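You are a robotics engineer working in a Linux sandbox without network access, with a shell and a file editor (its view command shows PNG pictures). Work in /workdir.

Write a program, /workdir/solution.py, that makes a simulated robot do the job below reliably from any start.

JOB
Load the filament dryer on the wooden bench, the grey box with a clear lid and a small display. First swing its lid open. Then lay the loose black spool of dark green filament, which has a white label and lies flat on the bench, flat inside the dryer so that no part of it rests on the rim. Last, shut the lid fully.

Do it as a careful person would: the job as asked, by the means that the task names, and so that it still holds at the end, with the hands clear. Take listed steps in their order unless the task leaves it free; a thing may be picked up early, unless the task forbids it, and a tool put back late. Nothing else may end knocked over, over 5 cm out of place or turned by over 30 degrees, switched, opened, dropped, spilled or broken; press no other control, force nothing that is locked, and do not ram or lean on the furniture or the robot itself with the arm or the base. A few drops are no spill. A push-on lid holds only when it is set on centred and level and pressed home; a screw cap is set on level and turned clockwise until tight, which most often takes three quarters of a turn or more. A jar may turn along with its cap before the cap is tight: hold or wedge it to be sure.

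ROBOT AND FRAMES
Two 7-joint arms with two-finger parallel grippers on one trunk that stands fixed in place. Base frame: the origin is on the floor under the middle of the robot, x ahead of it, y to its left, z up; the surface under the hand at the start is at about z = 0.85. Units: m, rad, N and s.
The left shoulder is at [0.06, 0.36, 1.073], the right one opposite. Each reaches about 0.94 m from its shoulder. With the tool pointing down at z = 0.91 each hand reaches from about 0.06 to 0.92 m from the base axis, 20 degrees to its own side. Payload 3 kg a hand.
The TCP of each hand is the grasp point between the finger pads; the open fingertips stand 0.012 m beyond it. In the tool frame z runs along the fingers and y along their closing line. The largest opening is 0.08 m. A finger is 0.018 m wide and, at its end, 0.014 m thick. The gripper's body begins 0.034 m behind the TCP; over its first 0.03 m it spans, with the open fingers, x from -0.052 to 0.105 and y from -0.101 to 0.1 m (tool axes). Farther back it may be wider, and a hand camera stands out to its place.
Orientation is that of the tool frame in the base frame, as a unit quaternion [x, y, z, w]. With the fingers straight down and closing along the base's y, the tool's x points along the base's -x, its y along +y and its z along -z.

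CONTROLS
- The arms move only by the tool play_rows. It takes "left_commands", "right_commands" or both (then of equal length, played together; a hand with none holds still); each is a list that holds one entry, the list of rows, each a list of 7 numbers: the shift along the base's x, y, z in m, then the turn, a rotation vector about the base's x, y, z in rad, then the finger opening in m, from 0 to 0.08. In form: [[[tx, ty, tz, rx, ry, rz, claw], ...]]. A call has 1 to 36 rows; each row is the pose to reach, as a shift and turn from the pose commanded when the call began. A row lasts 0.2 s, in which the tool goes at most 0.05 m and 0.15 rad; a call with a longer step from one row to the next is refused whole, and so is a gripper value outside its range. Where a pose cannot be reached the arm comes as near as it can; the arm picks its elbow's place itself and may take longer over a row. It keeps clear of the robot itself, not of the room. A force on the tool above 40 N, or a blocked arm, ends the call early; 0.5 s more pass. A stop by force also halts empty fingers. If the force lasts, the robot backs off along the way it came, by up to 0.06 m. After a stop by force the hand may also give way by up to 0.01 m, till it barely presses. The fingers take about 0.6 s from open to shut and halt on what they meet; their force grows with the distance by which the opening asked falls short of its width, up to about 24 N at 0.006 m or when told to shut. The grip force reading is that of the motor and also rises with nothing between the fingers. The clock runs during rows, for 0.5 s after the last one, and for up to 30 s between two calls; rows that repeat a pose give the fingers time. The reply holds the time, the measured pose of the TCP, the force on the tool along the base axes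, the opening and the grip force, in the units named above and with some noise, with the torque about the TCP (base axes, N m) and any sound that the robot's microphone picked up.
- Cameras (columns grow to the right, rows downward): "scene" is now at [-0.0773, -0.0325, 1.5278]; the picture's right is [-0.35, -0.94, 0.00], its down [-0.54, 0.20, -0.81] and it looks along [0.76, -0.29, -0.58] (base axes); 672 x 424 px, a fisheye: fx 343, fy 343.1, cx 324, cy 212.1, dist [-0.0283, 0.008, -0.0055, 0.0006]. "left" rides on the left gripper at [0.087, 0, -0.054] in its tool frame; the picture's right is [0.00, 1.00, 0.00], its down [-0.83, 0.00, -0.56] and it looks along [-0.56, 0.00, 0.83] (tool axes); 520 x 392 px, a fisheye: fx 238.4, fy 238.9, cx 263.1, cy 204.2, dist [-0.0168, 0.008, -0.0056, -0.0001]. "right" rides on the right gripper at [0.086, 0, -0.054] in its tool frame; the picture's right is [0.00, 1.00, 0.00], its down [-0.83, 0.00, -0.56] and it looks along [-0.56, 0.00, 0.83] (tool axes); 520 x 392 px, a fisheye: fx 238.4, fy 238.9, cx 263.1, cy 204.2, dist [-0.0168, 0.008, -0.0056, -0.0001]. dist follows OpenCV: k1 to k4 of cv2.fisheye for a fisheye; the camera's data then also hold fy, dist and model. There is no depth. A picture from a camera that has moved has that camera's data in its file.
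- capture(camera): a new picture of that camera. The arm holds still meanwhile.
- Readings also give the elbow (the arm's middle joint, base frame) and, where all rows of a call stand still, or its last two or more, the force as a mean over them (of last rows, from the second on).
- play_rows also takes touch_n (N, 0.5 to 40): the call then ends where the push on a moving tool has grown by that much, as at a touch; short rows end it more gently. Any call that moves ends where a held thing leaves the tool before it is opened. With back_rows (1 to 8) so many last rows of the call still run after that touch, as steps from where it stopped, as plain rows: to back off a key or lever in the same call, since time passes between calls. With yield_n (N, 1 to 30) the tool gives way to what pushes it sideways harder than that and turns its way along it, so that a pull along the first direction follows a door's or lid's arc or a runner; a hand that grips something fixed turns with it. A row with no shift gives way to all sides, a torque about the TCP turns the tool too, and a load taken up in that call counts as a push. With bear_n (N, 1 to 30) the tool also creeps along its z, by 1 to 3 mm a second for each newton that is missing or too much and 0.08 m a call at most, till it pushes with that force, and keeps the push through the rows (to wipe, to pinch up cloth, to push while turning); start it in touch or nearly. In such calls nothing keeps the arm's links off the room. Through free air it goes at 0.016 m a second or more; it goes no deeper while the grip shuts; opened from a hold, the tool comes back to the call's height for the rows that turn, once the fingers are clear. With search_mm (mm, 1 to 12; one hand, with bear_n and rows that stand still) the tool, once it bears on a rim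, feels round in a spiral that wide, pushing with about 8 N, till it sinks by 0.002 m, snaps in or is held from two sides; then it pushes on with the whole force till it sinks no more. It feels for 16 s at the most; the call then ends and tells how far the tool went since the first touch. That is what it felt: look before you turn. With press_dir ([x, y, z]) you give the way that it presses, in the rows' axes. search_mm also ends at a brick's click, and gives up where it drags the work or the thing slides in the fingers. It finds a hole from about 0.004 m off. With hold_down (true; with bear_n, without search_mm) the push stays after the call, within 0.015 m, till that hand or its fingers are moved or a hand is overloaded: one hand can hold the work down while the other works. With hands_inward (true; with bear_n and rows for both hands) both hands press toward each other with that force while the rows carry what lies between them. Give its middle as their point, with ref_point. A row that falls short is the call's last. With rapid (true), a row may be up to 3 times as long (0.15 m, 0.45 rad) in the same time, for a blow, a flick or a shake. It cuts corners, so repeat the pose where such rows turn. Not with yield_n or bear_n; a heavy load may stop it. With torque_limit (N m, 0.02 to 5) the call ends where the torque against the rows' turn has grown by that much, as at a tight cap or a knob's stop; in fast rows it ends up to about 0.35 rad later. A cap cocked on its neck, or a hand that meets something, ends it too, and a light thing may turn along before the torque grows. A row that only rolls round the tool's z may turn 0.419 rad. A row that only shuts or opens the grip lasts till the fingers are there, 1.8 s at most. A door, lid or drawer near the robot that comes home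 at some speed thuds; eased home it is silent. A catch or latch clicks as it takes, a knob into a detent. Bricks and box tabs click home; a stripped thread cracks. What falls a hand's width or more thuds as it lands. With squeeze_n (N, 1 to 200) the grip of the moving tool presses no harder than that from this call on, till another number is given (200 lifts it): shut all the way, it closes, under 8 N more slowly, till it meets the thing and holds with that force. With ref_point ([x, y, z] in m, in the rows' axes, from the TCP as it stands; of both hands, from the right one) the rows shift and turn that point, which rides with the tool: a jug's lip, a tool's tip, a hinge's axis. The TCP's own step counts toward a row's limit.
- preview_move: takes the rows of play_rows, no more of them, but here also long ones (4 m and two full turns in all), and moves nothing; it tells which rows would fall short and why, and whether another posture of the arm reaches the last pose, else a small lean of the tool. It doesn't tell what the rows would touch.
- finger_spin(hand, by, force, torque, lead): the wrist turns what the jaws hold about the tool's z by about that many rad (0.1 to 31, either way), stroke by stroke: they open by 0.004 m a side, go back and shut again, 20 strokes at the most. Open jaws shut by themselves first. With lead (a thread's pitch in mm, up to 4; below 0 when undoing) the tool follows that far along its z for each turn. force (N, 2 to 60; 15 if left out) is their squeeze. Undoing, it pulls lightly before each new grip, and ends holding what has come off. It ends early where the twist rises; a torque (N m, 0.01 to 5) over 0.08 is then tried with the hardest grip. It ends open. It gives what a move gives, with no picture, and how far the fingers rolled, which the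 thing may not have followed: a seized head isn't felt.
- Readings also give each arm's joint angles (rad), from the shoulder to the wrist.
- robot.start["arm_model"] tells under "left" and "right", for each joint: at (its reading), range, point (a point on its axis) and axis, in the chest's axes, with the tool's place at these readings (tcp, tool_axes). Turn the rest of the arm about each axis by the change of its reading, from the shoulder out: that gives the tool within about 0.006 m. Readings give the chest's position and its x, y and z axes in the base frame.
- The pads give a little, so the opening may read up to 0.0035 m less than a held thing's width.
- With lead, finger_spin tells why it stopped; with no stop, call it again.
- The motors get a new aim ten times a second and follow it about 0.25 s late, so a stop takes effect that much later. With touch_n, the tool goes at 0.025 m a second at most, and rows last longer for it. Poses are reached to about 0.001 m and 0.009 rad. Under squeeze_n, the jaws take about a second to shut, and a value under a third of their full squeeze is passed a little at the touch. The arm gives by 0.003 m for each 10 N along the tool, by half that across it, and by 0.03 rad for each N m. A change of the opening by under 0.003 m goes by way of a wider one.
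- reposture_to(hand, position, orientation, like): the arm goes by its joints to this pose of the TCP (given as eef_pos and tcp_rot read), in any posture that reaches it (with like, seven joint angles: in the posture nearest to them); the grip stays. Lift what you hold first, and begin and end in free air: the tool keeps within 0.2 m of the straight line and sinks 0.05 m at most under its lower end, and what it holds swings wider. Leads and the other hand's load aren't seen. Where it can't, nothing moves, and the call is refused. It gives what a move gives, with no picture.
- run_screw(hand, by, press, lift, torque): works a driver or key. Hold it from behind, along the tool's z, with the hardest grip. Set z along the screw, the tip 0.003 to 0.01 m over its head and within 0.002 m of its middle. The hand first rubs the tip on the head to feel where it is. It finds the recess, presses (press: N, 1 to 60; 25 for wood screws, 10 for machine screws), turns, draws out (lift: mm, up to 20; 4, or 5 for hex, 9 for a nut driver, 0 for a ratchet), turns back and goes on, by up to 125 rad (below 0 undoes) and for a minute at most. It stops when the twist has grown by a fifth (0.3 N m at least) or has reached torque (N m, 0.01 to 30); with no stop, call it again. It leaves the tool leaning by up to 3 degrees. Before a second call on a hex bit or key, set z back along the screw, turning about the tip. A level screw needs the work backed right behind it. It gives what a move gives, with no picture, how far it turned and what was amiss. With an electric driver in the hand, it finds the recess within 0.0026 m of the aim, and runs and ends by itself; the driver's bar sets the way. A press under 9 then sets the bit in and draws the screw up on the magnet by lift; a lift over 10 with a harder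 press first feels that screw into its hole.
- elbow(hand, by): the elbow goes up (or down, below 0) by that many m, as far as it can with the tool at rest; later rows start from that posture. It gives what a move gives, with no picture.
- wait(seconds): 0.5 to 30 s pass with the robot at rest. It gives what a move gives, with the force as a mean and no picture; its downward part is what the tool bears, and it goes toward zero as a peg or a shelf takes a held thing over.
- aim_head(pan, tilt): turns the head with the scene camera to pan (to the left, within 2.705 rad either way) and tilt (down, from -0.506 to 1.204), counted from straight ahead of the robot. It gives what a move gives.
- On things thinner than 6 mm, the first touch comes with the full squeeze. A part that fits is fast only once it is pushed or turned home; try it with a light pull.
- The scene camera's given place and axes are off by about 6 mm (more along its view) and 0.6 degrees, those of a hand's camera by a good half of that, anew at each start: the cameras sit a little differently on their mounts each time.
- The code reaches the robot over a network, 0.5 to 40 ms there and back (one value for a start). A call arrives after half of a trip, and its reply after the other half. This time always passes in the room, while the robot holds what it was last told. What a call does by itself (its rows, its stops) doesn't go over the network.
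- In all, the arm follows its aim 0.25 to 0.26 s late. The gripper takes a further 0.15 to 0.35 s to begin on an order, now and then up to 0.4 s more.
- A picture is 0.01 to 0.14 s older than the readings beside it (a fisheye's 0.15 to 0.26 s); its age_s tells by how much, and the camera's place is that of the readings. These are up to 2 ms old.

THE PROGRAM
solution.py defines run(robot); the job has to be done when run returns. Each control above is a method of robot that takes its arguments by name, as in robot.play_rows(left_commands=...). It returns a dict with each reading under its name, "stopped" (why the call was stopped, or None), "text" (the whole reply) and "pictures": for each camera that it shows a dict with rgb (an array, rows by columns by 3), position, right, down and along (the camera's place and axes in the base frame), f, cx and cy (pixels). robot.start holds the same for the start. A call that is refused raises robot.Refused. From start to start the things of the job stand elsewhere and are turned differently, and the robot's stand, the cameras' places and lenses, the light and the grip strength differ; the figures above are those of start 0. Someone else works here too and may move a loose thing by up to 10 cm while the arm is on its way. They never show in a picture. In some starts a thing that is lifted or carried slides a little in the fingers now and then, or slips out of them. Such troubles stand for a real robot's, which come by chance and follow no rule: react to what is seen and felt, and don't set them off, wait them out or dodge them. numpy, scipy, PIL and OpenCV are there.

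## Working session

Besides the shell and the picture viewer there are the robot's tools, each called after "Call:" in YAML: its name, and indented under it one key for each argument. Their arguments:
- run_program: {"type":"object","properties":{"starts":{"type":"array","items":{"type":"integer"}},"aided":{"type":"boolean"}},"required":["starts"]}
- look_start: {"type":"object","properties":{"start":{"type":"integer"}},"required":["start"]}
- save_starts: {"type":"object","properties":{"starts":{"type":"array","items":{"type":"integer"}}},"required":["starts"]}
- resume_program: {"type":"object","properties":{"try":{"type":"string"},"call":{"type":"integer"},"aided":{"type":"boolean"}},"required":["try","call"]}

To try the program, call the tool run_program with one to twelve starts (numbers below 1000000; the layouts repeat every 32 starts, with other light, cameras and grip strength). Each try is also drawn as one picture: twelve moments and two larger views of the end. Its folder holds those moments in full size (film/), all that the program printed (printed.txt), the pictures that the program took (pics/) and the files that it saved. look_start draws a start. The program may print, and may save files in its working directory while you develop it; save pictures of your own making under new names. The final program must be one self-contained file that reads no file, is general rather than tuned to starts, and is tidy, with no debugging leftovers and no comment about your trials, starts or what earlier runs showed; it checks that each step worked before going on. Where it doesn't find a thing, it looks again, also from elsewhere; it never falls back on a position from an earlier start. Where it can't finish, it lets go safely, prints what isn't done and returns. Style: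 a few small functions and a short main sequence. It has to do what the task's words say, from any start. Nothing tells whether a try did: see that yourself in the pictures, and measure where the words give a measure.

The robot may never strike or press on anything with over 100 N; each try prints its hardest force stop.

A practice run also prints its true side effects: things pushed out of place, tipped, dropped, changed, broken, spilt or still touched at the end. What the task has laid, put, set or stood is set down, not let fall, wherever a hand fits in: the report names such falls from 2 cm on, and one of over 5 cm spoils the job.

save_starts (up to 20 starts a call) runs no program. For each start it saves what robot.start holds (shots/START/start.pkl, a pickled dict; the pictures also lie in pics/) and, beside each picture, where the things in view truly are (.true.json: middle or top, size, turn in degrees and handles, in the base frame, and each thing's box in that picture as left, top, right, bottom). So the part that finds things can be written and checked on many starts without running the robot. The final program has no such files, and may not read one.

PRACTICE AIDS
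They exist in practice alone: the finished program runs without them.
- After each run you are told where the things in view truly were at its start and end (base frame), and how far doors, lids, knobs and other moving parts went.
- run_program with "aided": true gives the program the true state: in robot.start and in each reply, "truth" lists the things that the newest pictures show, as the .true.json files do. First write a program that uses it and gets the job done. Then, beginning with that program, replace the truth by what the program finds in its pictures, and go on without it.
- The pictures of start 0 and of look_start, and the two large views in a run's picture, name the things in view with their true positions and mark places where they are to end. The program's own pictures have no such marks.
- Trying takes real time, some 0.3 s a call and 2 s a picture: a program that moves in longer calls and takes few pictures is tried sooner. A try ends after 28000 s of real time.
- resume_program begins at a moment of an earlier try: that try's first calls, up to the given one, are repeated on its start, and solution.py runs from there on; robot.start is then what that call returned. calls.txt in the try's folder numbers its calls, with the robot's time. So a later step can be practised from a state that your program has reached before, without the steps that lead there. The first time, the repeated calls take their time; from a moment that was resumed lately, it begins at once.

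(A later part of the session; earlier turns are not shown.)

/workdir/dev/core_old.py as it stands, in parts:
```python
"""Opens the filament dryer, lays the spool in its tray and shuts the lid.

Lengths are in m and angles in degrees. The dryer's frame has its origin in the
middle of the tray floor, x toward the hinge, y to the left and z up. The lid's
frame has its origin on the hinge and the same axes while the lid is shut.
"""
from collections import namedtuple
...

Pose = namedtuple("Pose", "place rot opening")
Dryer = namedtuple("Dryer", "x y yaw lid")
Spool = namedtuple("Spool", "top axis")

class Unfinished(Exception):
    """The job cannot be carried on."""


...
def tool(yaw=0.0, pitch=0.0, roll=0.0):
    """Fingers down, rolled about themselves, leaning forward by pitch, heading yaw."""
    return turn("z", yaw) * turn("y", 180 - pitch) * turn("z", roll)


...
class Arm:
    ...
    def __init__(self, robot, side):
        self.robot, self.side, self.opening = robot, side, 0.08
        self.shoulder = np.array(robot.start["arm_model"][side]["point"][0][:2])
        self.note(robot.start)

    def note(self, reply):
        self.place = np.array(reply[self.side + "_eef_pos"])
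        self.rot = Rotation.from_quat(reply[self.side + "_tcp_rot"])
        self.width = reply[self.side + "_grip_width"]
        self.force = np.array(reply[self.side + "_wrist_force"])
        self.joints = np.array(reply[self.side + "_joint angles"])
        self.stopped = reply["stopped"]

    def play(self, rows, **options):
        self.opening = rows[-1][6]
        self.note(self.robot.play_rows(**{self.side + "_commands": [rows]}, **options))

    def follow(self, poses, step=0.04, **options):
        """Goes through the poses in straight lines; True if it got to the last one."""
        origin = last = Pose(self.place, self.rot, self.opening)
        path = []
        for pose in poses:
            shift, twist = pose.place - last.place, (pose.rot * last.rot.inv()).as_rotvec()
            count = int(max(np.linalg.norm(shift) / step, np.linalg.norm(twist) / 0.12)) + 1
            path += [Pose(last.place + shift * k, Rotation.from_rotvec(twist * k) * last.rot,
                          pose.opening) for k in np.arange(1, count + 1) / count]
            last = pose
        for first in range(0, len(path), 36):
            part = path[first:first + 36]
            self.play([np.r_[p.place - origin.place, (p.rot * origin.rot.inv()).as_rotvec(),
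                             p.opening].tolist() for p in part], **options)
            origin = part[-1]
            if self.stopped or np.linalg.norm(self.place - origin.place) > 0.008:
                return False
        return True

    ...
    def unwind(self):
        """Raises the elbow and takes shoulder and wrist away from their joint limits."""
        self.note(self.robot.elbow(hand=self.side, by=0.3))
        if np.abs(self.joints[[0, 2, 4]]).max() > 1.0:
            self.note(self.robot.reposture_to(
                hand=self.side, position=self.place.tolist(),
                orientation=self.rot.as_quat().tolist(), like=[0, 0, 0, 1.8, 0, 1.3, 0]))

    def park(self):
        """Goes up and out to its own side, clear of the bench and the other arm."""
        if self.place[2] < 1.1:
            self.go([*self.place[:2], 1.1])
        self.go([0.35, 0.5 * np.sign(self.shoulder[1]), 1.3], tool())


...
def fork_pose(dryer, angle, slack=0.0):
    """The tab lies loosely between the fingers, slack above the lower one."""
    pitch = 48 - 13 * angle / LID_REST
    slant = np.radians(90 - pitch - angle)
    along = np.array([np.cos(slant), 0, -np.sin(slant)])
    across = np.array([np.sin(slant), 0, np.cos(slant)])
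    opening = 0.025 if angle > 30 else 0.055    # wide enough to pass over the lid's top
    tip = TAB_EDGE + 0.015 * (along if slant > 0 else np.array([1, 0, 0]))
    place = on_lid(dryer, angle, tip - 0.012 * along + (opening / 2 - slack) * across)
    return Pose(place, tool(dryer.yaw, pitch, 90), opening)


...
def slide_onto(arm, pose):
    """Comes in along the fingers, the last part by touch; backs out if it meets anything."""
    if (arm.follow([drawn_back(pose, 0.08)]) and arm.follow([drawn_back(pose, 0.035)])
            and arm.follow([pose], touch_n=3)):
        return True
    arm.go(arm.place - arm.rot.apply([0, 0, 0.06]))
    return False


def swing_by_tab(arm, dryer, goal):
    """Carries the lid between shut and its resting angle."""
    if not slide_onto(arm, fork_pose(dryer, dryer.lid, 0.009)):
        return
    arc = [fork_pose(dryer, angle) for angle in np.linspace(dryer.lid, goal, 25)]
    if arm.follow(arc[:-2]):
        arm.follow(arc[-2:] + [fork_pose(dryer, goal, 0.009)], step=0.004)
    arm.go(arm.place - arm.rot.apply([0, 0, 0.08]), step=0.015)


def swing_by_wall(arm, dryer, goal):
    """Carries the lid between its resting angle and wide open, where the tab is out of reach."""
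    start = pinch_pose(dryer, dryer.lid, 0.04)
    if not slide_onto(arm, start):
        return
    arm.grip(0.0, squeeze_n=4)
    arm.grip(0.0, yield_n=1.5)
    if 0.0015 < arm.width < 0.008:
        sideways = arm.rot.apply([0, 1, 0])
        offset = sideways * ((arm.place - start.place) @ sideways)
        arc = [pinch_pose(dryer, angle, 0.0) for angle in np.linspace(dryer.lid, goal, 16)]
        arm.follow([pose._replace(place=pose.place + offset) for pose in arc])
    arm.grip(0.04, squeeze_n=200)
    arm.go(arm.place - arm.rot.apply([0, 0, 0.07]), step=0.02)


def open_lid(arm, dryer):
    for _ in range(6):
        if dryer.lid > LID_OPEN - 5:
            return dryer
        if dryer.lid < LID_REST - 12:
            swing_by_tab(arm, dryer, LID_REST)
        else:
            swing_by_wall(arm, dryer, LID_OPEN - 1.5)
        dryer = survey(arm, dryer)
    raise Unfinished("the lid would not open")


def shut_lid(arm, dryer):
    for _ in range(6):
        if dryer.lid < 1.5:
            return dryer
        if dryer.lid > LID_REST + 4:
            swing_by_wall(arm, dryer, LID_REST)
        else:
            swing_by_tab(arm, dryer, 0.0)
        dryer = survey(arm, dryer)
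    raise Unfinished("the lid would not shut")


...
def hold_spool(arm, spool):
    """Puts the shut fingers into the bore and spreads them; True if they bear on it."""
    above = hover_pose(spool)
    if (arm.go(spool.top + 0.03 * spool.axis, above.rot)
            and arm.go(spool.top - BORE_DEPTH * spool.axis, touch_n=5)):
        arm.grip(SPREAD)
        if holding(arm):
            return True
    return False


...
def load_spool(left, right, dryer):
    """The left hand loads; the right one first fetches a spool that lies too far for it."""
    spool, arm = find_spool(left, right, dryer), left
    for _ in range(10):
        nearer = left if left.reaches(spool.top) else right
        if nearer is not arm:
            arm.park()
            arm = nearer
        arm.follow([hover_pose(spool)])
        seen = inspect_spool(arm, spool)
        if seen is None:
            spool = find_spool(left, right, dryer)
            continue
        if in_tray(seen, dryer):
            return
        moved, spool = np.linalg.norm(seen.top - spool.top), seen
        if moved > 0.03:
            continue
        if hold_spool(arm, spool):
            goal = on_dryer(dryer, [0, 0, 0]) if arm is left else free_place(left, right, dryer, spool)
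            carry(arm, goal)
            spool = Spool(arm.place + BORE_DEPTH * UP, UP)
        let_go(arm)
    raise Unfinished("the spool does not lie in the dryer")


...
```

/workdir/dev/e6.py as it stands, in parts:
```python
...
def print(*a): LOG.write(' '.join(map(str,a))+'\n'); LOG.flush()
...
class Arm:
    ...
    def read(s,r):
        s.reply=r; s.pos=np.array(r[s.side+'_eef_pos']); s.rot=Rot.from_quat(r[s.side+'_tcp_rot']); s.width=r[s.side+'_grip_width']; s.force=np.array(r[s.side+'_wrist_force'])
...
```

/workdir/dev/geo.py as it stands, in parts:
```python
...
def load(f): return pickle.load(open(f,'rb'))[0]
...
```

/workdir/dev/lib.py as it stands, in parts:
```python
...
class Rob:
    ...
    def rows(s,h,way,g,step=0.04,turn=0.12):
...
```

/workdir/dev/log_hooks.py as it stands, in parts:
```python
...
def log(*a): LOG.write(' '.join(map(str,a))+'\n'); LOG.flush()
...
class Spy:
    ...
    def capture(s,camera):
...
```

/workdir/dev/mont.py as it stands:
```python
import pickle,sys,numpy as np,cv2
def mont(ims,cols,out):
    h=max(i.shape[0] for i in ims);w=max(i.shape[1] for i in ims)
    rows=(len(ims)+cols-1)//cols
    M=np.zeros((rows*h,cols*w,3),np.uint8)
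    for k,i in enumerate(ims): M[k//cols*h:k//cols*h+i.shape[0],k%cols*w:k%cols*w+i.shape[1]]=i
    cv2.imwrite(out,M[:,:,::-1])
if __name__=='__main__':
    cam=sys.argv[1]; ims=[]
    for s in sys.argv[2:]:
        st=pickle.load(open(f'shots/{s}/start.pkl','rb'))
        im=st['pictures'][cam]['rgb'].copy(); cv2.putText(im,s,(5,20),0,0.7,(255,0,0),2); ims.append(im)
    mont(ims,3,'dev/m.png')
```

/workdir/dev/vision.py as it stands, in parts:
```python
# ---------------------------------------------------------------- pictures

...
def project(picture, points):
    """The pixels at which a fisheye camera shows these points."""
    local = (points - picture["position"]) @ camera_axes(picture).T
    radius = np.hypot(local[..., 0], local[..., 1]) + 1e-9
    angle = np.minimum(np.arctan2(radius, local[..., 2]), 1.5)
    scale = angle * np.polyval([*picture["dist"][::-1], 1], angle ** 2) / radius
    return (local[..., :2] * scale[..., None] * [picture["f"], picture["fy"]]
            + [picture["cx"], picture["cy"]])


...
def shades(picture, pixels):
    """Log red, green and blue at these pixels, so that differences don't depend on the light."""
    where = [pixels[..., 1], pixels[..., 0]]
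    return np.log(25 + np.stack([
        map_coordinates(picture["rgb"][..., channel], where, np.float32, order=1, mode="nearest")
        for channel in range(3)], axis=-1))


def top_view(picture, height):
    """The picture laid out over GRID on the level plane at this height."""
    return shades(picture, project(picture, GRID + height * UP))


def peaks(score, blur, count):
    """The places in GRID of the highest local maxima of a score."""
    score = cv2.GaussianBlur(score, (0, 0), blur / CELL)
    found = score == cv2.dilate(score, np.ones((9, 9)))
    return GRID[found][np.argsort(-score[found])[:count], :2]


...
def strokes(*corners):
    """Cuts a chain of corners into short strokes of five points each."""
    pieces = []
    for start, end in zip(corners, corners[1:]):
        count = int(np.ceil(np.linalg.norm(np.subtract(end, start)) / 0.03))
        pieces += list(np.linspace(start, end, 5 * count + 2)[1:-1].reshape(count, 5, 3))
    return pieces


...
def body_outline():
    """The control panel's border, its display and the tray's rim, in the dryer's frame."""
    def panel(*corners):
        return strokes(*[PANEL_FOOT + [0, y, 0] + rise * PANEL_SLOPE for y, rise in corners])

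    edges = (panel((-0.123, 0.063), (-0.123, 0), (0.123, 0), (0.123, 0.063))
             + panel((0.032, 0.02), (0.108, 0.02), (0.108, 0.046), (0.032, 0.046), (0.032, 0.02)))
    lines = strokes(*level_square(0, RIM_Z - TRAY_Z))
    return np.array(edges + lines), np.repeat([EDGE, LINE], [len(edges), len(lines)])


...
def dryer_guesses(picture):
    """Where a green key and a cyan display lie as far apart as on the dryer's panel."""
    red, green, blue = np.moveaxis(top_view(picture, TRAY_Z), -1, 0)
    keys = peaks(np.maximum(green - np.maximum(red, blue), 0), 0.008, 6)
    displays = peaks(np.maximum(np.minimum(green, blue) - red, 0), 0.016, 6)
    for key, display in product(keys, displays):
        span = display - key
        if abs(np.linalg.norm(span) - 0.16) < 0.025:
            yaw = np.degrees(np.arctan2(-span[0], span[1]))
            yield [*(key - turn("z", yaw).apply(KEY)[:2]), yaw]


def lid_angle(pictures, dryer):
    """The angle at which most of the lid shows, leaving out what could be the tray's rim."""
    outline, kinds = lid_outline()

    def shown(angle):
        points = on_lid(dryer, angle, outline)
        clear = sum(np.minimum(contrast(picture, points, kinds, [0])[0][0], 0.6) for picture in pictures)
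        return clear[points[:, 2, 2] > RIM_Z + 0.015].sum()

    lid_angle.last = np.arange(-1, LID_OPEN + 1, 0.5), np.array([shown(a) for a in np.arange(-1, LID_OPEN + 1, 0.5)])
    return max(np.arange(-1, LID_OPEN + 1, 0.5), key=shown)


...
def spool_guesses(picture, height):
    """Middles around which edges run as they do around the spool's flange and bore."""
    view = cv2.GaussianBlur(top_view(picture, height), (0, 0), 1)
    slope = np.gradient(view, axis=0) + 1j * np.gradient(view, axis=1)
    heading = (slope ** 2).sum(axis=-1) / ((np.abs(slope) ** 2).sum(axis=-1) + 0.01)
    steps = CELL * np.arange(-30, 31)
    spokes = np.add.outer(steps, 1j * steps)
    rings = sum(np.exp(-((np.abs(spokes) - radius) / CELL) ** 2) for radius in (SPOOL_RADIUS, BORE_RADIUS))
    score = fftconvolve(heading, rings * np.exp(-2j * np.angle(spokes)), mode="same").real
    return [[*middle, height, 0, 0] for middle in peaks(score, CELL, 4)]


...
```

```bash
cd /workdir; cp dev/core.py dev/core_old.py; cp dev/vision.py dev/vision_old.py; cat > dev/core.py <<'E'
"""Opens the filament dryer, lays the spool in its tray and shuts the lid.

Lengths are in m and angles in degrees. The dryer's frame has its origin in the
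middle of the tray floor, x toward the hinge, y to the left and z up. The lid's
frame has its origin on the hinge and the same axes while the lid is shut.
"""
from collections import namedtuple
from contextlib import suppress
from itertools import chain, product

import cv2
import numpy as np
from scipy.ndimage import distance_transform_edt, map_coordinates
from scipy.optimize import least_squares
from scipy.signal import fftconvolve
from scipy.spatial.transform import Rotation

BENCH_Z = 0.85
TRAY_Z = BENCH_Z + 0.04
RIM_Z = TRAY_Z + 0.023
TRAY_HALF = 0.115
HINGE = np.array([0.126, 0.0, 0.023])
KEY = np.array([-0.159, -0.09, 0.0])
PANEL_FOOT, PANEL_SLOPE = np.array([-0.179, 0.0, -0.031]), np.array([0.683, 0.0, 0.73])
TAB_EDGE = np.array([-0.275, 0.012, 0.041])     # lid frame: under the tab's front edge
SIDE_WALL = np.array([-0.208, 0.1205, 0.003])   # lid frame: near the left wall's free end
LID_REST = 72.0    # balanced over its hinge, the lid stays put here
LID_OPEN = 105.0   # its stop, on which it lies once it is past upright

SPOOL_RADIUS, BORE_RADIUS, SPOOL_HEIGHT = 0.1, 0.026, 0.066
BORE_DEPTH = 0.004   # the TCP goes this far into the bore
SPREAD = 0.04        # a wider opening than the bore allows
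REACH = 0.765        # from the shoulder, with the fingers pointing down

UP = np.array([0.0, 0.0, 1.0])
MOUNT_SPREAD = [0.002] * 3 + [0.2] * 3   # how far a camera may sit from its given pose
EDGE, LINE = 0, 1                        # a step in colour; a thin bright line
CELL = 0.004
GRID = np.stack(np.mgrid[0.15:1.05:CELL, -0.7:0.7:CELL, 0:1], axis=-1)[:, :, 0]

Pose = namedtuple("Pose", "place rot opening")
Dryer = namedtuple("Dryer", "x y yaw lid")
Spool = namedtuple("Spool", "top axis")
Match = namedtuple("Match", "pixels across offset clear")
Fit = namedtuple("Fit", "share values mount")


class Unfinished(Exception):
    """The job cannot be carried on."""


# ---------------------------------------------------------------- frames

def turn(axis, angle):
    return Rotation.from_euler(axis, angle, degrees=True)


def tool(yaw=0.0, pitch=0.0, roll=0.0):
    """Fingers down, rolled about themselves, leaning forward by pitch, heading yaw."""
    return turn("z", yaw) * turn("y", 180 - pitch) * turn("z", roll)


def on_dryer(dryer, points):
    return points @ turn("z", dryer.yaw).as_matrix().T + [dryer.x, dryer.y, TRAY_Z]


def on_lid(dryer, angle, points):
    return on_dryer(dryer, HINGE + points @ turn("y", angle).as_matrix().T)


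def drawn_back(pose, distance):
    return pose._replace(place=pose.place - pose.rot.apply([0, 0, distance]))


# ---------------------------------------------------------------- arms

class Arm:
    """One arm with its camera, moved through poses given in the base frame."""

    def __init__(self, robot, side):
        self.robot, self.side, self.opening = robot, side, 0.08
        self.shoulder = np.array(robot.start["arm_model"][side]["point"][0][:2])
        self.mount = np.zeros(6)
        self.note(robot.start)

    def note(self, reply):
        self.place = np.array(reply[self.side + "_eef_pos"])
        self.rot = Rotation.from_quat(reply[self.side + "_tcp_rot"])
        self.width = reply[self.side + "_grip_width"]
        self.force = np.array(reply[self.side + "_wrist_force"])
        self.joints = np.array(reply[self.side + "_joint angles"])
        self.stopped = reply["stopped"]

    def play(self, rows, **options):
        self.opening = rows[-1][6]
        self.note(self.robot.play_rows(**{self.side + "_commands": [rows]}, **options))

    def follow(self, poses, step=0.04, **options):
        """Goes through the poses in straight lines; True if it got to the last one."""
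        origin = last = Pose(self.place, self.rot, self.opening)
        path = []
        for pose in poses:
            shift, twist = pose.place - last.place, (pose.rot * last.rot.inv()).as_rotvec()
            count = int(max(np.linalg.norm(shift) / step, np.linalg.norm(twist) / 0.12)) + 1
            path += [Pose(last.place + shift * k, Rotation.from_rotvec(twist * k) * last.rot,
                          pose.opening) for k in np.arange(1, count + 1) / count]
            last = pose
        for first in range(0, len(path), 36):
            part = path[first:first + 36]
            self.play([np.r_[p.place - origin.place, (p.rot * origin.rot.inv()).as_rotvec(),
                             p.opening].tolist() for p in part], **options)
            origin = part[-1]
            if self.stopped or np.linalg.norm(self.place - origin.place) > 0.008:
                return False
        return True

    def go(self, place, rot=None, **options):
        rot = self.rot if rot is None else rot
        return self.follow([Pose(np.asarray(place), rot, self.opening)], **options)

    def grip(self, opening, **options):
        self.play([[0, 0, 0, 0, 0, 0, opening]] * 2, **options)

    def look(self, camera=None):
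        camera = camera or self.side
        self.note(self.robot.wait(seconds=0.5))
        return self.robot.capture(camera=camera)["pictures"][camera]

    def distance(self, places):
        return np.linalg.norm(places[..., :2] - self.shoulder, axis=-1)

    def unwind(self):
        """Raises the elbow and takes shoulder and wrist away from their joint limits."""
        self.note(self.robot.elbow(hand=self.side, by=0.3))
        if np.abs(self.joints[[0, 2, 4]]).max() > 1.0:
            with suppress(self.robot.Refused):
                self.note(self.robot.reposture_to(
                    hand=self.side, position=self.place.tolist(),
                    orientation=self.rot.as_quat().tolist(), like=[0, 0, 0, 1.8, 0, 1.3, 0]))

    def park(self):
        """Goes up and out to its own side, clear of the bench and the other arm."""
        if self.place[2] < 1.1:
            self.go([*self.place[:2], 1.1])
        self.go([0.35, 0.5 * np.sign(self.shoulder[1]), 1.3], tool())


# ---------------------------------------------------------------- pictures

def camera_axes(picture):
    return np.array([picture["right"], picture["down"], picture["along"]])


def project(picture, points):
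    """The pixels at which a fisheye camera shows these points."""
    local = (points - picture["position"]) @ camera_axes(picture).T
    radius = np.hypot(local[..., 0], local[..., 1]) + 1e-9
    angle = np.minimum(np.arctan2(radius, local[..., 2]), 1.5)
    scale = angle * np.polyval([*picture["dist"][::-1], 1], angle ** 2) / radius
    return (local[..., :2] * scale[..., None] * [picture["f"], picture["fy"]]
            + [picture["cx"], picture["cy"]])


def remounted(picture, mount):
    """The picture with its camera shifted and turned by mount, along the camera's own axes."""
    axes = camera_axes(picture)
    right, down, along = Rotation.from_rotvec(mount[3:], degrees=True).apply(np.eye(3)) @ axes
    return dict(picture, position=picture["position"] + mount[:3] @ axes,
                right=right, down=down, along=along)


def shades(picture, pixels):
    """Log red, green and blue at these pixels, so that differences don't depend on the light."""
    where = [pixels[..., 1], pixels[..., 0]]
    return np.log(25 + np.stack([
        map_coordinates(picture["rgb"][..., channel], where, np.float32, order=1)
        for channel in range(3)], axis=-1))


def top_view(picture, height):
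    """The picture laid out over GRID on the level plane at this height."""
    return shades(picture, project(picture, GRID + height * UP))


def peaks(score, blur, count):
    """The places in GRID of the highest local maxima of a score."""
    score = cv2.GaussianBlur(score, (0, 0), blur / CELL)
    found = score == cv2.dilate(score, np.ones((9, 9)))
    return GRID[found][np.argsort(-score[found])[:count], :2]


# ---------------------------------------------------------------- fitting outlines

def strokes(*corners):
    """Cuts a chain of corners into short strokes of five points each."""
    pieces = []
    for start, end in zip(corners, corners[1:]):
        count = int(np.ceil(np.linalg.norm(np.subtract(end, start)) / 0.03))
        pieces += list(np.linspace(start, end, 5 * count + 2)[1:-1].reshape(count, 5, 3))
    return pieces


def match(picture, points, kinds, reach):
    """Finds each stroke in the picture, up to reach pixels to the side of where it is drawn."""
    pixels = project(picture, points)
    across = np.gradient(pixels, axis=1)[..., ::-1] * [-1, 1]
    across /= np.linalg.norm(across, axis=-1, keepdims=True) + 1e-9
    offsets = np.arange(-reach, reach + 0.1, 0.25)
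    shifts = np.add.outer([-2.5, -1, 0, 1, 2.5], offsets)[..., None, None, None]
    far_left, left, middle, right, far_right = shades(picture, pixels + shifts * across)
    edge = np.linalg.norm((right - left).mean(axis=2), axis=-1)
    line = 3 * np.maximum(middle - np.maximum(far_left, far_right), 0)[..., 2].mean(axis=2)
    clear = np.where(kinds == LINE, line, edge).T
    best = np.argmax(clear * (1 - 0.5 * (offsets / max(reach, 1)) ** 2), axis=1)
    return Match(pixels, across, offsets[best], clear[np.arange(len(best)), best])


def fit(pictures, outline, kinds, guess, spread):
    """Lays outline(values) onto one camera's pictures, allowing for how that camera is mounted."""
    state = prior = np.r_[guess, np.zeros(6)]
    spread = np.r_[spread, MOUNT_SPREAD]

    def misses(state):
        points = outline(state[:-6])
        drawn = [project(remounted(picture, state[-6:]), points) for picture in pictures]
        return np.concatenate([((pixels - found.pixels) * found.across).sum(-1).mean(-1) - found.offset
                               for pixels, found in zip(drawn, matches)])

    for reach in (12, 8, 5, 3, 3):
        matches = [match(remounted(picture, state[-6:]), outline(state[:-6]), kinds, reach)
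                   for picture in pictures]
        clear = np.minimum(np.concatenate([found.clear for found in matches]) / 0.3, 1)
        for _ in range(3):
            trust = clear / np.hypot(1, 4 * misses(state) / reach)
            state = least_squares(lambda s: np.r_[trust * misses(s), (s - prior) / spread],
                                  state, x_scale=spread).x
    return Fit(np.mean(clear * (np.abs(misses(state)) < 1)), state[:-6], state[-6:])


def best_fit(fits, least_share):
    return max((found for found in fits if found.share > least_share),
               key=lambda found: found.share, default=None)


# ---------------------------------------------------------------- seeing the dryer

def frame(middle, height):
    """The corners of the tray's rim or of the lid's frame, the front two first."""
    return [[middle + 0.1205 * x, 0.1205 * y, height]
            for x, y in ((-1, -1), (-1, 1), (1, 1), (1, -1), (-1, -1))]


def edges_and_lines(edges, lines):
    return np.array(edges + lines), np.repeat([EDGE, LINE], [len(edges), len(lines)])


def body_outline():
    """The control panel's border, its display and the tray's rim, in the dryer's frame."""
    border = (-0.123, 0.063), (-0.123, 0), (0.123, 0), (0.123, 0.063)
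    display = (0.032, 0.02), (0.108, 0.02), (0.108, 0.046), (0.032, 0.046), (0.032, 0.02)
    border, display = (strokes(*[PANEL_FOOT + [0, y, 0] + rise * PANEL_SLOPE for y, rise in corners])
                       for corners in (border, display))
    return edges_and_lines(border + display, strokes(*frame(0, RIM_Z - TRAY_Z)))


def lid_outline():
    """The dark tab and the bright frame of the clear lid, in the lid's frame."""
    tab = (-0.251, -0.035), (-0.275, -0.035), (-0.275, 0.035), (-0.251, 0.035)
    low, high = frame(-0.1275, 0.002), frame(-0.1275, 0.054)
    return edges_and_lines(strokes(*[[x, y, 0.0455] for x, y in tab]),
                           strokes(low[3], low[0], low[1], low[2]) + strokes(low[0], *high)
                           + strokes(low[1], high[1]))


def dryer_guesses(picture):
    """Where a green key and a cyan display lie as far apart as on the dryer's panel."""
    red, green, blue = np.moveaxis(top_view(picture, TRAY_Z), -1, 0)
    keys = peaks(np.maximum(green - np.maximum(red, blue), 0), 0.008, 6)
    displays = peaks(np.maximum(np.minimum(green, blue) - red, 0), 0.016, 6)
    for key, display in product(keys, displays):
        span = display - key
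        if abs(np.linalg.norm(span) - 0.16) < 0.025:
            yaw = np.degrees(np.arctan2(-span[0], span[1]))
            yield [*(key - turn("z", yaw).apply(KEY)[:2]), yaw]


def fit_dryer(pictures):
    points, kinds = body_outline()
    return best_fit([fit(pictures, lambda values: on_dryer(Dryer(*values, None), points),
                         kinds, guess, [0.02, 0.02, 5])
                     for picture in pictures for guess in dryer_guesses(picture)], 0.45)


def lid_angle(pictures, dryer):
    """The angle at which most of the lid shows, leaving out what could be the tray's rim."""
    outline, kinds = lid_outline()

    def shown(angle):
        points = on_lid(dryer, angle, outline)
        clear = sum(np.minimum(match(picture, points, kinds, 0).clear, 0.6) for picture in pictures)
        return clear[points[:, 2, 2] > RIM_Z + 0.015].sum()

    angle = max(np.arange(0, LID_OPEN + 1, 0.5), key=shown)
    return LID_OPEN if angle > 90 else angle


# ---------------------------------------------------------------- seeing the spool

def spool_lean(values):
    return Rotation.from_rotvec([*values[3:], 0], degrees=True)


def spool_outline(values):
    """The upper flange's edge and the bore's mouth, given their middle and two angles of tilt."""
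    rings = [radius * np.exp(2j * np.pi * np.arange(count) / count)
             for radius, count in ((SPOOL_RADIUS, 120), (BORE_RADIUS, 50))]
    flat = np.concatenate(rings)
    points = spool_lean(values).apply(np.c_[flat.real, flat.imag, np.zeros(len(flat))])
    return (points + values[:3]).reshape(-1, 5, 3)


def spool_guesses(picture, height):
    """Middles around which edges run as they do around the spool's flange and bore."""
    view = cv2.GaussianBlur(top_view(picture, height), (0, 0), 1)
    slope = np.gradient(view, axis=0) + 1j * np.gradient(view, axis=1)
    heading = (slope ** 2).sum(axis=-1) / ((np.abs(slope) ** 2).sum(axis=-1) + 0.01)
    steps = CELL * np.arange(-30, 31)
    spokes = np.add.outer(steps, 1j * steps)
    rings = sum(np.exp(-((np.abs(spokes) - radius) / CELL) ** 2)
                for radius in (SPOOL_RADIUS, BORE_RADIUS))
    score = fftconvolve(heading, rings * np.exp(-2j * np.angle(spokes)), mode="same").real
    return [[*middle, height, 0, 0] for middle in peaks(score, CELL, 3)]


def see_spool(picture):
    """The spool, lying flat on the bench or the tray floor or else leaning; None if it isn't seen."""
    levels = np.array([BENCH_Z, TRAY_Z, RIM_Z]) + SPOOL_HEIGHT
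    found = best_fit([fit([picture], spool_outline, EDGE, guess, [0.02, 0.02, 0.01, 10, 10])
                      for level in levels for guess in spool_guesses(picture, level)], 0.65)
    if found is None:
        return None
    top, lean = found.values[:3], spool_lean(found.values)
    if lean.magnitude() < np.radians(3.5):
        return Spool(np.r_[top[:2], min(levels, key=lambda level: abs(level - top[2]))], UP)
    return Spool(top, lean.apply(UP))


# ---------------------------------------------------------------- looking for things

def outlooks(left, right):
    """Pictures of the bench: first as the arms stand, then from one place after another."""
    for pan in (0.0, -0.4, 0.4):
        left.robot.aim_head(pan=pan, tilt=0.65)
        yield left.look("scene")
        left.park()
        right.park()
    for arm, y in product((left, right), (0.3, 0.05)):
        arm.go([0.5, y * np.sign(arm.shoulder[1]), 1.28], tool(0, 15))
        picture = arm.look()
        arm.park()
        yield picture


def survey(arm, rough):
    """Measures dryer and lid from close by, in two views that also tell how the camera sits."""
    arm.follow([Pose(on_dryer(rough, [-0.19, 0, 0.28]), tool(rough.yaw, 15), 0.08)])
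    arm.unwind()
    pictures = [arm.look()]
    arm.go(on_dryer(rough, [-0.15, 0.05, 0.27]), tool(rough.yaw, 30, 90))
    pictures.append(arm.look())
    found = fit_dryer(pictures)
    if found is None:
        return None
    arm.mount, dryer = found.mount, Dryer(*found.values, None)
    return dryer._replace(lid=lid_angle([remounted(view, arm.mount) for view in pictures], dryer))


def find_dryer(left, right, last_seen=None):
    fits = (fit_dryer([picture]) for picture in outlooks(left, right))
    for rough in chain([last_seen], (found and Dryer(*found.values, None) for found in fits)):
        dryer = rough and survey(left, rough)
        if dryer:
            return dryer
    raise Unfinished("the dryer is not to be seen")


def find_spool(left, right):
    for picture in outlooks(left, right):
        spool = see_spool(picture)
        if spool:
            return spool
    raise Unfinished("the spool is not to be seen")


def free_place(left, right, spool):
    """A patch of bare wood near the spool that is large enough for it and that both hands reach."""
    for picture in outlooks(left, right):
        red, _, blue = np.moveaxis(top_view(picture, BENCH_Z), -1, 0)
        room = CELL * distance_transform_edt(np.pad(red - blue > 0.2, 1))[1:-1, 1:-1]
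        places = GRID[(room > SPOOL_RADIUS + 0.03)
                      & (np.maximum(left.distance(GRID), right.distance(GRID)) < REACH - 0.08)]
        if len(places):
            return places[np.argmin(np.linalg.norm(places - spool.top, axis=1))] + BENCH_Z * UP
    raise Unfinished("there is no room to pass the spool from hand to hand")


# ---------------------------------------------------------------- moving the lid

def fork_pose(dryer, angle, slack=0.0):
    """The tab lies loosely between the fingers, slack above the lower one."""
    pitch = 48 - 13 * angle / LID_REST
    slant = np.radians(90 - pitch - angle)
    along = np.array([np.cos(slant), 0, -np.sin(slant)])
    across = np.array([np.sin(slant), 0, np.cos(slant)])
    opening = 0.025 if angle > 30 else 0.055    # wide enough to pass over the lid's top
    tip = TAB_EDGE + 0.015 * (along if slant > 0 else np.array([1, 0, 0]))
    place = on_lid(dryer, angle, tip - 0.012 * along + (opening / 2 - slack) * across)
    return Pose(place, tool(dryer.yaw, pitch, 90), opening)


def pinch_pose(dryer, angle, opening):
    return Pose(on_lid(dryer, angle, SIDE_WALL), tool(dryer.yaw, 63), opening)


def slide_onto(arm, pose):
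    """Comes in along the fingers, the last part by touch; backs out if it meets anything."""
    if (arm.follow([drawn_back(pose, 0.08)]) and arm.follow([drawn_back(pose, 0.035)])
            and arm.follow([pose], touch_n=3)):
        return True
    arm.go(arm.place - arm.rot.apply([0, 0, 0.06]))
    return False


def swing_by_tab(arm, dryer, goal):
    """Carries the lid between shut and its resting angle."""
    if not slide_onto(arm, fork_pose(dryer, dryer.lid, 0.009)):
        return
    arc = [fork_pose(dryer, angle) for angle in np.linspace(dryer.lid, goal, 25)]
    if arm.follow(arc[:-2]):
        arm.follow(arc[-2:] + [fork_pose(dryer, goal, 0.009)], step=0.004)
    arm.go(arm.place - arm.rot.apply([0, 0, 0.08]), step=0.015)


def swing_by_wall(arm, dryer, goal):
    """Carries the lid between its resting angle and wide open, where the tab is out of reach."""
    start = pinch_pose(dryer, dryer.lid, 0.04)
    if not slide_onto(arm, start):
        return
    arm.grip(0.0, squeeze_n=4)
    arm.grip(0.0, yield_n=1.5)
    if 0.0015 < arm.width < 0.008:
        sideways = arm.rot.apply([0, 1, 0])
        offset = sideways * ((arm.place - start.place) @ sideways)
        arc = [pinch_pose(dryer, angle, 0.0) for angle in np.linspace(dryer.lid, goal, 16)]
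        arm.follow([pose._replace(place=pose.place + offset) for pose in arc])
    arm.grip(0.04, squeeze_n=200)
    arm.go(arm.place - arm.rot.apply([0, 0, 0.07]), step=0.02)


def open_lid(left, right, dryer):
    for _ in range(6):
        if dryer.lid < LID_REST - 12:
            swing_by_tab(left, dryer, LID_REST)
        elif dryer.lid < LID_OPEN:
            swing_by_wall(left, dryer, LID_OPEN - 1.5)
        dryer = find_dryer(left, right, dryer)
        if dryer.lid == LID_OPEN:
            return dryer
    raise Unfinished("the lid would not open")


def shut_lid(left, right, dryer):
    for _ in range(6):
        if dryer.lid > LID_REST + 4:
            swing_by_wall(left, dryer, LID_REST)
        else:
            swing_by_tab(left, dryer, 0.0)
        dryer = find_dryer(left, right, dryer)
        if dryer.lid < 1.5:
            return dryer
    raise Unfinished("the lid would not shut")


# ---------------------------------------------------------------- moving the spool

def hover_pose(spool):
    lean = Rotation.align_vectors(spool.axis, UP)[0]
    return Pose(spool.top + 0.11 * spool.axis, lean * tool(), 0.0)


def holding(arm):
    return arm.opening == SPREAD and 0.012 < arm.width < SPREAD - 0.008


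def hold_spool(arm, spool):
    """Puts the shut fingers into the bore and spreads them; True if they bear on it."""
    if (arm.go(spool.top + 0.03 * spool.axis, hover_pose(spool).rot)
            and arm.go(spool.top - BORE_DEPTH * spool.axis, touch_n=5)):
        arm.grip(SPREAD)
    return holding(arm)


def carry(arm, goal):
    """Carries the held spool high enough to clear the rim until it is over the goal."""
    height = max(arm.place[2] + 0.01, RIM_Z + 0.02 + SPOOL_HEIGHT - BORE_DEPTH)
    if arm.go([*arm.place[:2], height], step=0.025) and holding(arm):
        arm.go([*goal[:2], height], tool(), step=0.025)


def let_go(arm):
    """Lowers a held spool until it stands, then draws the fingers out."""
    if holding(arm):
        arm.go([*arm.place[:2], BENCH_Z + SPOOL_HEIGHT - BORE_DEPTH - 0.012], touch_n=6)
    arm.grip(0.0)
    arm.go(arm.place - arm.rot.apply([0, 0, 0.11]))


def off_middle(spool, dryer):
    return np.abs(turn("z", -dryer.yaw).apply(spool.top - on_dryer(dryer, UP))[:2]).max()


def in_tray(spool, dryer):
    return (spool.axis[2] == 1 and np.isclose(spool.top[2], TRAY_Z + SPOOL_HEIGHT)
            and off_middle(spool, dryer) < TRAY_HALF - SPOOL_RADIUS + 0.004)


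def load_spool(left, right, dryer):
    """The left hand loads; the right one first fetches a spool that lies too far for it."""
    spool, arm = find_spool(left, right), left
    for _ in range(12):
        too_far = left.distance(spool.top) > max(REACH, right.distance(spool.top))
        if too_far != (arm is right):
            arm.park()
            arm, halfway = (right, free_place(left, right, spool)) if too_far else (left, None)
        arm.follow([hover_pose(spool)])
        expected, spool = spool, see_spool(remounted(arm.look(), arm.mount))
        if spool is None:
            spool = find_spool(left, right)
        elif arm is left and in_tray(spool, dryer):
            dryer = find_dryer(left, right, dryer)
            if in_tray(spool, dryer):
                return dryer
        elif np.linalg.norm(spool.top - expected.top) < 0.03:
            if hold_spool(arm, spool):
                carry(arm, halfway if too_far else on_dryer(dryer, UP))
                spool = Spool(arm.place, UP)
            let_go(arm)
    raise Unfinished("the spool would not come to lie flat in the tray")


# ---------------------------------------------------------------- the job

def run(robot):
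    left, right = Arm(robot, "left"), Arm(robot, "right")
    to_do = {"open the lid": open_lid, "lay the spool in the dryer": load_spool,
             "shut the lid": shut_lid}
    try:
        right.park()
        dryer = find_dryer(left, right)
        for name, step in list(to_do.items()):
            dryer = step(left, right, dryer)
            del to_do[name]
    except (Unfinished, robot.Refused) as reason:
        print(f"Not done: {', '.join(to_do)} ({reason})")
    for arm in (left, right):
        if holding(arm):
            let_go(arm)
        arm.park()
E
cat > dev/vlib.py <<'E'
import sys,glob,pickle,re,os,json; sys.path.insert(0,'dev')
from mont import mont
exec(open('dev/core.py').read())
np.set_printoptions(suppress=True,linewidth=200)
FITS=[]
_bf=best_fit
def best_fit(f,l): FITS[:]=sorted(f,key=lambda x:-x.share); return _bf(f,l)
def ld(f): return pickle.load(open(f,'rb'))
def tdry(K):
    d=K['filament dryer']; return Dryer(d['top'][0],d['top'][1],d['yaw']+90,K['dryer lid']['now'])
def tspool(K): return np.array(K['part-used green spool']['centre'])+[0,0,0.033]
def pairs(pat='runs/01[34]_*'):
    for d in sorted(glob.glob(pat)):
        fs=sorted(glob.glob(d+'/*survey_left.pkl'))
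        for a,b in zip(fs[::2],fs[1::2]):
            (p,K),(q,K2)=ld(a),ld(b); yield a,[p,q],K2
def shot(n):
    s=ld(f'shots/{n}/start.pkl'); K={}
    for f in glob.glob(f'shots/{n}/pics/*.true.json'): K.update({t['name']:t for t in json.load(open(f))['things'] if t['name']!='filament dryer' or 'top' in t})
    return s['pictures'],K
def draw(pic,pts,sc=2,im=None,col=(255,0,0)):
    if im is None: im=cv2.resize(pic['rgb'],None,fx=sc,fy=sc,interpolation=cv2.INTER_CUBIC)
    for s in pts:
        uv=(project(pic,s)+0.5)*sc-0.5
        cv2.polylines(im,[np.round(uv*16).astype(np.int32)],False,col,1,cv2.LINE_AA,4)
    return im
E
cat > dev/v8.py <<'E'
exec(open('dev/vlib.py').read())
for n in range(32):
    P,K=shot(n); t=tdry(K); ts=tspool(K); out=f'{n:2d} '
    for cam in sys.argv[1:]:
        fit_dryer([P[cam]]); good=[f for f in FITS if np.hypot(*(f.values[:2]-t[:2]))<.04 and abs(f.values[2])<10]; bad=[f.share for f in FITS if not any(f is g for g in good)]
        out+=f'| {cam} D '+(f'{good[0].share:.2f} {((good[0].values-t[:3])*[1e3,1e3,1]).round().astype(int)}' if good else 'none').ljust(20)+f' bad {max(bad,default=0):.2f}'
        s=see_spool(P[cam]); good=[f for f in FITS if np.hypot(*(f.values[:2]-ts[:2]))<.06]; bad=[f.share for f in FITS if not any(f is g for g in good)]
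        out+=' S '+(f'{good[0].share:.2f} {((good[0].values-[*ts,0,0])*[1e3,1e3,1e3,1,1]).round().astype(int)}' if good else 'none').ljust(28)+f' bad {max(bad,default=0):.2f}'
    print(out)
E
python dev/v8.py scene
```

```text
 0 | scene D 0.79 [  7 -10   0]   bad 0.13 S 0.97 [  4 -12   2  -1   0]   bad 0.71
 1 | scene D 0.79 [  2 -10  -2]   bad 0.45 S 0.94 [ 0 -6 -3  0  0]        bad 0.76
 2 | scene D 0.71 [-1  3  1]      bad 0.26 S 0.94 [-3 -3  3 -1  0]        bad 0.59
 3 | scene D 0.84 [-7  9  0]      bad 0.28 S 1.00 [-2  8 -5  0  1]        bad 0.60
 4 | scene D 0.85 [10 -6  0]      bad 0.00 S 0.97 [ 6 -8 -1 -1  0]        bad 0.60
 5 | scene D 0.88 [8 1 0]         bad 0.27 S 1.00 [ 7 -3  3 -1  0]        bad 0.56
 6 | scene D 0.72 [-7 11 -1]      bad 0.34 S 0.98 [-4 12 -4  0  0]        bad 0.59
 7 | scene D 0.91 [-7 12  0]      bad 0.21 S 0.94 [-6 10 -2  0  1]        bad 0.74
 8 | scene D 0.71 [-4 -4 -1]      bad 0.35 S 1.00 [-1 -5  3 -1  0]        bad 0.67
 9 | scene D 0.90 [ 0 -4  0]      bad 0.29 S 0.97 [-2 -4 -9  0  1]        bad 0.66
10 | scene D 0.81 [12  5  0]      bad 0.45 S 0.90 [9 1 3 0 0]             bad 0.61
11 | scene D 0.86 [10 -4  0]      bad 0.00 S 1.00 [11 -6  2 -1  0]        bad 0.56
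12 | scene D 0.89 [-16   8   0]   bad 0.24 S 0.94 [-18   9  -9   0   1]   bad 0.64
13 | scene D 0.81 [16  5  0]      bad 0.30 S 0.94 [17  2 -3 -1  0]        bad 0.46
14 | scene D 0.80 [4 4 0]         bad 0.20 S 0.94 [  5   2 -10   0   1]   bad 0.69
15 | scene D 0.92 [-3  5  0]      bad 0.00 S 0.97 [-2  7  0  0  1]        bad 0.68
16 | scene D 0.68 [-2  5  1]      bad 0.00 S 0.99 [ 0  1 -1 -1  0]        bad 0.74
17 | scene D 0.81 [-3  6  0]      bad 0.22 S 0.97 [-5  6 -9  0  1]        bad 0.62
18 | scene D 0.75 [  4 -11  -1]   bad 0.36 S 0.89 [  9 -11  -3  -1  -1]   bad 0.58
19 | scene D 0.89 [17  3  0]      bad 0.24 S 1.00 [20  0 -5  0  1]        bad 0.73
20 | scene D 0.80 [2 9 1]         bad 0.22 S 0.97 [ 9  4  1 -1  0]        bad 0.56
21 | scene D 0.93 [-2  4  0]      bad 0.38 S 0.93 [-5  2 -5 -1  1]        bad 0.71
22 | scene D 0.93 [-4  4  1]      bad 0.34 S 0.97 [-4  1 -5  0  1]        bad 0.65
23 | scene D 0.83 [ 5 12  0]      bad 0.00 S 0.97 [ 8 10 -4  0  1]        bad 0.65
24 | scene D 0.86 [ 2 18  0]      bad 0.22 S 1.00 [ 5 12 -1  0  0]        bad 0.49
25 | scene D 0.93 [-12 -18   0]   bad 0.39 S 0.97 [-13 -21   3  -1   0]   bad 0.65
26 | scene D 0.89 [ 4 10  0]      bad 0.31 S 1.00 [ 7  9 -2  0  0]        bad 0.74
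27 | scene D 0.88 [-3  5  0]      bad 0.37 S 0.87 [-1  3 -3  0  0]        bad 0.64
28 | scene D 0.84 [ 6 -2 -1]      bad 0.24 S 1.00 [ 9 -3  2 -1 -1]        bad 0.56
29 | scene D 0.81 [-9 10  0]      bad 0.21 S 0.91 [-12   9  -5  -1   1]   bad 0.62
30 | scene D 0.88 [0 5 0]         bad 0.27 S 1.00 [ 4  2 -1 -1  0]        bad 0.55
31 | scene D 0.93 [-10  -3  -1]   bad 0.15 S 1.00 [-14  -4   1   0   0]   bad 0.41
```

```bash
cd /workdir; cat > dev/v9.py <<'E'
exec(open('dev/vlib.py').read())
def stats(p,v):
    flat=np.outer(np.linspace(.035,.09,8),np.exp(2j*np.pi*np.arange(72)/72)).ravel()
    pts=spool_lean(v).apply(np.c_[flat.real,flat.imag,0*flat.real])+v[:3]
    s=shades(p,project(p,pts)); g=s.mean(-1); q=np.percentile(g,[10,50,80,96])
    rough=np.median(np.abs(np.diff(g.reshape(8,72),axis=1)))
    return [q[3]-q[1],q[2]-q[0],rough,np.median(s[:,0]-s[:,2]),q[1]]
G=[];B=[]
items=[]
for n in range(32):
    P,K=shot(n)
    for c in P: items.append((f'{n}{c}',P[c],tspool(K)))
for f in sorted(glob.glob('runs/01[34]_*/*spool*.pkl')):
    p,K=ld(f); items.append((f[9:-4],p,tspool(K)))
for nm,p,t in items:
    see_spool(p); first=True
    for f in FITS:
        d=np.hypot(*(f.values[:2]-t[:2]))
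        if d<.04 and first: G.append((nm,f.share,*stats(p,f.values),*((f.values-[*t,0,0])*[1e3,1e3,1e3,1,1]))); first=False
        elif d>.04 and f.share>.5: B.append((nm,f.share,*stats(p,f.values),*f.values,d))
    if first: G.append((nm,0,*[0]*10))
pickle.dump((G,B),open('dev/GB.pkl','wb'))
E
time python dev/v9.py; python - <<'E'
import pickle,numpy as np
np.set_printoptions(suppress=True,linewidth=200,precision=2)
G,B=pickle.load(open('/workdir/dev/GB.pkl','rb'))
print('share label spread rough warm med')
for key in('scene','left','right','inspect'):
    g=np.array([x[1:] for x in G if (key in x[0] and (key=='inspect' or 'inspect' not in x[0]))]); ok=g[:,0]>.6
    print(key,len(g),ok.sum()); 
    if ok.any(): print(g[ok].min(0)); print(g[ok].max(0))
print(len(B))
for b in sorted(B,key=lambda b:-b[1])[:28]: print(b[0].ljust(28),np.array(b[1:]))
E
```

```text
share label spread rough warm med
scene 41 41
[  0.84   0.88   0.06   0.01  -0.12   4.19 -18.19 -20.65  -9.76  -1.31  -1.12]
[ 1.    1.32  0.34  0.01  0.07  4.75 19.61 12.4   4.92  0.48  1.5 ]
left 32 30
[  0.62   0.55   0.09   0.01  -0.16   4.33  -9.82 -14.88 -11.48  -2.88  -1.04]
[1.   1.16 0.6  0.02 0.09 5.04 9.32 6.96 1.26 0.47 1.34]
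right 32 32
[  0.75   0.15   0.21   0.01  -0.14   4.8  -10.74  -9.33  -8.39  -4.63  -2.09]
[0.97 0.77 2.22 0.02 0.08 5.48 8.41 4.71 9.61 0.75 4.7 ]
inspect 23 23
[  0.87   0.68   0.37   0.01  -0.12   4.11  -5.04  -5.39 -10.53  -0.52  -0.09]
[1.   1.34 0.85 0.04 0.04 4.55 5.43 4.08 2.3  0.02 1.21]
250
29scene                      [ 0.79  1.08  0.15  0.01 -0.03  4.56  0.54 -0.11  0.94  0.08  4.6   0.05]
1scene                       [ 0.76  0.4   0.57  0.08 -0.03  4.02  0.93  0.64  0.96  7.86 -3.28  0.91]
15right                      [ 0.76  0.66  0.53  0.07 -0.12  4.23  0.89  0.67  0.98 -3.9  -5.17  0.89]
6scene                       [ 0.75  1.11  0.11  0.01 -0.01  4.48  0.6  -0.18  0.94  0.61  3.12  0.04]
7scene                       [ 0.74  0.55  0.63  0.1  -0.15  4.21  0.82  0.62  0.99  8.25 -1.56  0.88]
9right                       [ 0.74  0.45  0.59  0.09  0.    4.52  0.89  0.67  0.92  3.09 -1.17  0.86]
16scene                      [ 0.74  0.45  0.6   0.08 -0.18  4.06  0.83  0.69  0.96  4.54 -3.97  0.92]
26scene                      [ 0.74  0.51  0.55  0.08 -0.11  4.36  0.89  0.63  0.96 -0.41 -6.    0.88]
start50/11_inspect_spool_left [  0.74   0.36   0.69   0.06   0.14   4.49   0.88   0.49   0.92 -10.7    4.6    0.74]
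19scene                      [  0.73   0.75   1.     0.04  -0.08   4.57   0.6    0.52   0.95 -13.33   1.76   0.67]
14right                      [ 0.71  0.65  0.72  0.11 -0.05  4.49  0.87  0.6   0.96  2.65  0.08  0.89]
28right                      [ 0.71  0.45  0.43  0.05 -0.12  4.63  0.91  0.55  0.98 -4.74 -9.75  0.8 ]
start38/10_inspect_spool_left [ 0.71  0.47  0.82  0.05  0.32  5.02  0.73  0.28  0.95 -1.37 -0.96  0.49]
12right                      [  0.71   0.36   0.4    0.07  -0.21   4.56   0.94   0.62   0.96  -0.92 -12.74   0.83]
10right                      [ 0.71  0.71  0.69  0.12 -0.18  4.6   0.89  0.61  0.98  0.42  6.26  0.83]
19right                      [ 0.71  0.55  0.58  0.09 -0.14  4.46  0.92  0.58  0.98 -6.95 -6.68  0.84]
21scene                      [  0.71   0.42   0.47   0.06  -0.02   4.3    0.84   0.64   0.98 -13.32  -2.37   0.87]
28scene                      [ 0.71  1.05  0.07  0.01  0.02  4.57  0.55 -0.17  0.97  2.12  3.63  0.05]
0scene                       [ 0.71  0.54  0.61  0.1  -0.11  4.15  0.84  0.67  0.96  0.45 -4.43  0.91]
3right                       [ 0.71  0.6   0.55  0.09 -0.11  4.4   0.9   0.58  0.96 -6.81 -8.69  0.83]
8right                       [ 0.7   0.51  0.58  0.08 -0.15  4.4   0.9   0.59  0.96  9.78 -2.15  0.86]
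0right                       [ 0.7   0.5   0.52  0.08 -0.1   4.44  0.83  0.57  0.98 -4.72 -8.02  0.81]
11right                      [ 0.7   0.43  0.51  0.07 -0.15  4.53  0.94  0.69  0.92  1.59 -6.79  0.98]
5right                       [ 0.7   0.34  0.53  0.06 -0.11  4.43  0.91  0.7   0.92  8.83 -5.22  0.94]
start32/10_inspect_spool_left [ 0.69  0.47  0.49  0.09 -0.01  4.19  0.87  0.66  0.92 -1.32 -4.86  0.55]
19left                       [ 0.69  0.45  0.61  0.06 -0.16  4.38  0.92  0.67  0.98  7.82  7.98  0.91]
5right                       [ 0.69  0.37  0.54  0.06 -0.11  4.44  0.85  0.61  0.98  4.23 -3.5   0.84]
14scene                      [ 0.69  0.43  0.52  0.05 -0.02  4.15  0.79  0.65  0.98  0.31 -0.46  0.89]
real	2m28.250s
user	2m24.564s
sys	0m2.627s
```

```bash
cd /workdir; python - <<'E'
s=open('dev/core.py').read()
s=s.replace('''    return Fit(np.mean(clear * (np.abs(misses(state)) < 1)), state[:-6], state[-6:])''','''    return Fit(np.mean(clear * np.exp(-misses(state) ** 2)), state[:-6], state[-6:])''')
s=s.replace('''    return Match(pixels, across, offsets[best], clear[np.arange(len(best)), best])''','''    return Match(pixels, across, offsets[best], clear[np.arange(len(best)), best])''')
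open('dev/core.py','w').write(s)
s=open('dev/v9.py').read()
s=s.replace("    return [q[3]-q[1],","""    m=match(p,spool_outline(v),EDGE,3); c=np.minimum(m.clear/.3,1)
    P=spool_outline(v); px=project(p,P); al=np.gradient(px,axis=1); al/=np.linalg.norm(al,axis=-1,keepdims=True)
    ed=np.linalg.norm(shades(p,px+m.across)-shades(p,px-m.across),axis=-1).mean(1); tn=np.linalg.norm(shades(p,px+al)-shades(p,px-al),axis=-1).mean(1)
    return [np.mean(c*(np.abs(m.offset)<.6)),np.mean((ed>2*tn)*c),q[3]-q[1],""").replace("[0]*10","[0]*12").replace("for n in range(32):","for n in range(0,32,2):")
open('dev/v9.py','w').write(s)
E
python dev/v9.py; cat > dev/v10.py <<'E'
import pickle,numpy as np
np.set_printoptions(suppress=True,linewidth=200,precision=2)
G,B=pickle.load(open('/workdir/dev/GB.pkl','rb'))
print('share tight oriented label spread rough')
for key in('scene','left','right','inspect'):
    g=np.array([x[1:] for x in G if (key in x[0] and (key=='inspect' or 'inspect' not in x[0]))]); ok=g[:,0]>.5
    print(key,len(g),ok.sum()); 
    if ok.any(): print(g[ok].min(0)[:6],np.median(g[ok],0)[:6])
b=np.array([x[1:] for x in B if x[-1]>.1]); print(len(b),b.max(0)[:6],b.min(0)[:6]); print(np.percentile(b,90,axis=0)[:6])
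E
python dev/v10.py
```

```text
share tight oriented label spread rough
scene 25 25
[0.69 0.56 0.82 0.88 0.06 0.01] [0.89 0.94 0.96 1.11 0.1  0.01]
left 16 14
[0.73 0.65 0.85 0.55 0.09 0.01] [0.9  0.91 0.94 0.85 0.23 0.01]
right 16 16
[0.69 0.64 0.69 0.19 0.21 0.01] [0.83 0.83 0.93 0.49 0.36 0.01]
inspect 23 23
[0.78 0.78 0.87 0.68 0.37 0.01] [0.86 0.82 0.96 1.15 0.67 0.03]
50 [0.66 0.62 0.71 1.08 1.22 0.13] [0.5  0.35 0.29 0.33 0.15 0.03]
[0.62 0.56 0.59 0.71 0.73 0.11]
```

```bash
cd /workdir; python - <<'E'
s=open('dev/core.py').read()
s=s.replace('''    edge = np.linalg.norm((right - left).mean(axis=2), axis=-1)
''','''    step, waver = (right - left).mean(axis=2), left.std(axis=2) + right.std(axis=2)
    edge = np.maximum(np.linalg.norm(step, axis=-1) - np.linalg.norm(waver, axis=-1), 0)
''')
open('dev/core.py','w').write(s)
E
sed -i 's/f.share>.5/f.share>.3/' dev/v9.py; python dev/v9.py; python dev/v10.py
```

```text
share tight oriented label spread rough
scene 25 25
[0.64 0.56 0.81 0.88 0.06 0.01] [0.85 0.88 0.94 1.11 0.09 0.01]
left 16 16
[0.64 0.62 0.73 0.55 0.09 0.01] [0.85 0.88 0.9  0.89 0.25 0.01]
right 16 16
[0.63 0.61 0.64 0.19 0.21 0.01] [0.81 0.8  0.88 0.49 0.36 0.01]
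inspect 23 23
[0.63 0.61 0.71 0.69 0.36 0.01] [0.75 0.72 0.86 1.14 0.68 0.03]
155 [0.53 0.51 0.67 1.56 1.43 0.13] [0.3  0.19 0.23 0.09 0.09 0.01]
[0.43 0.4  0.54 1.28 1.3  0.07]
```

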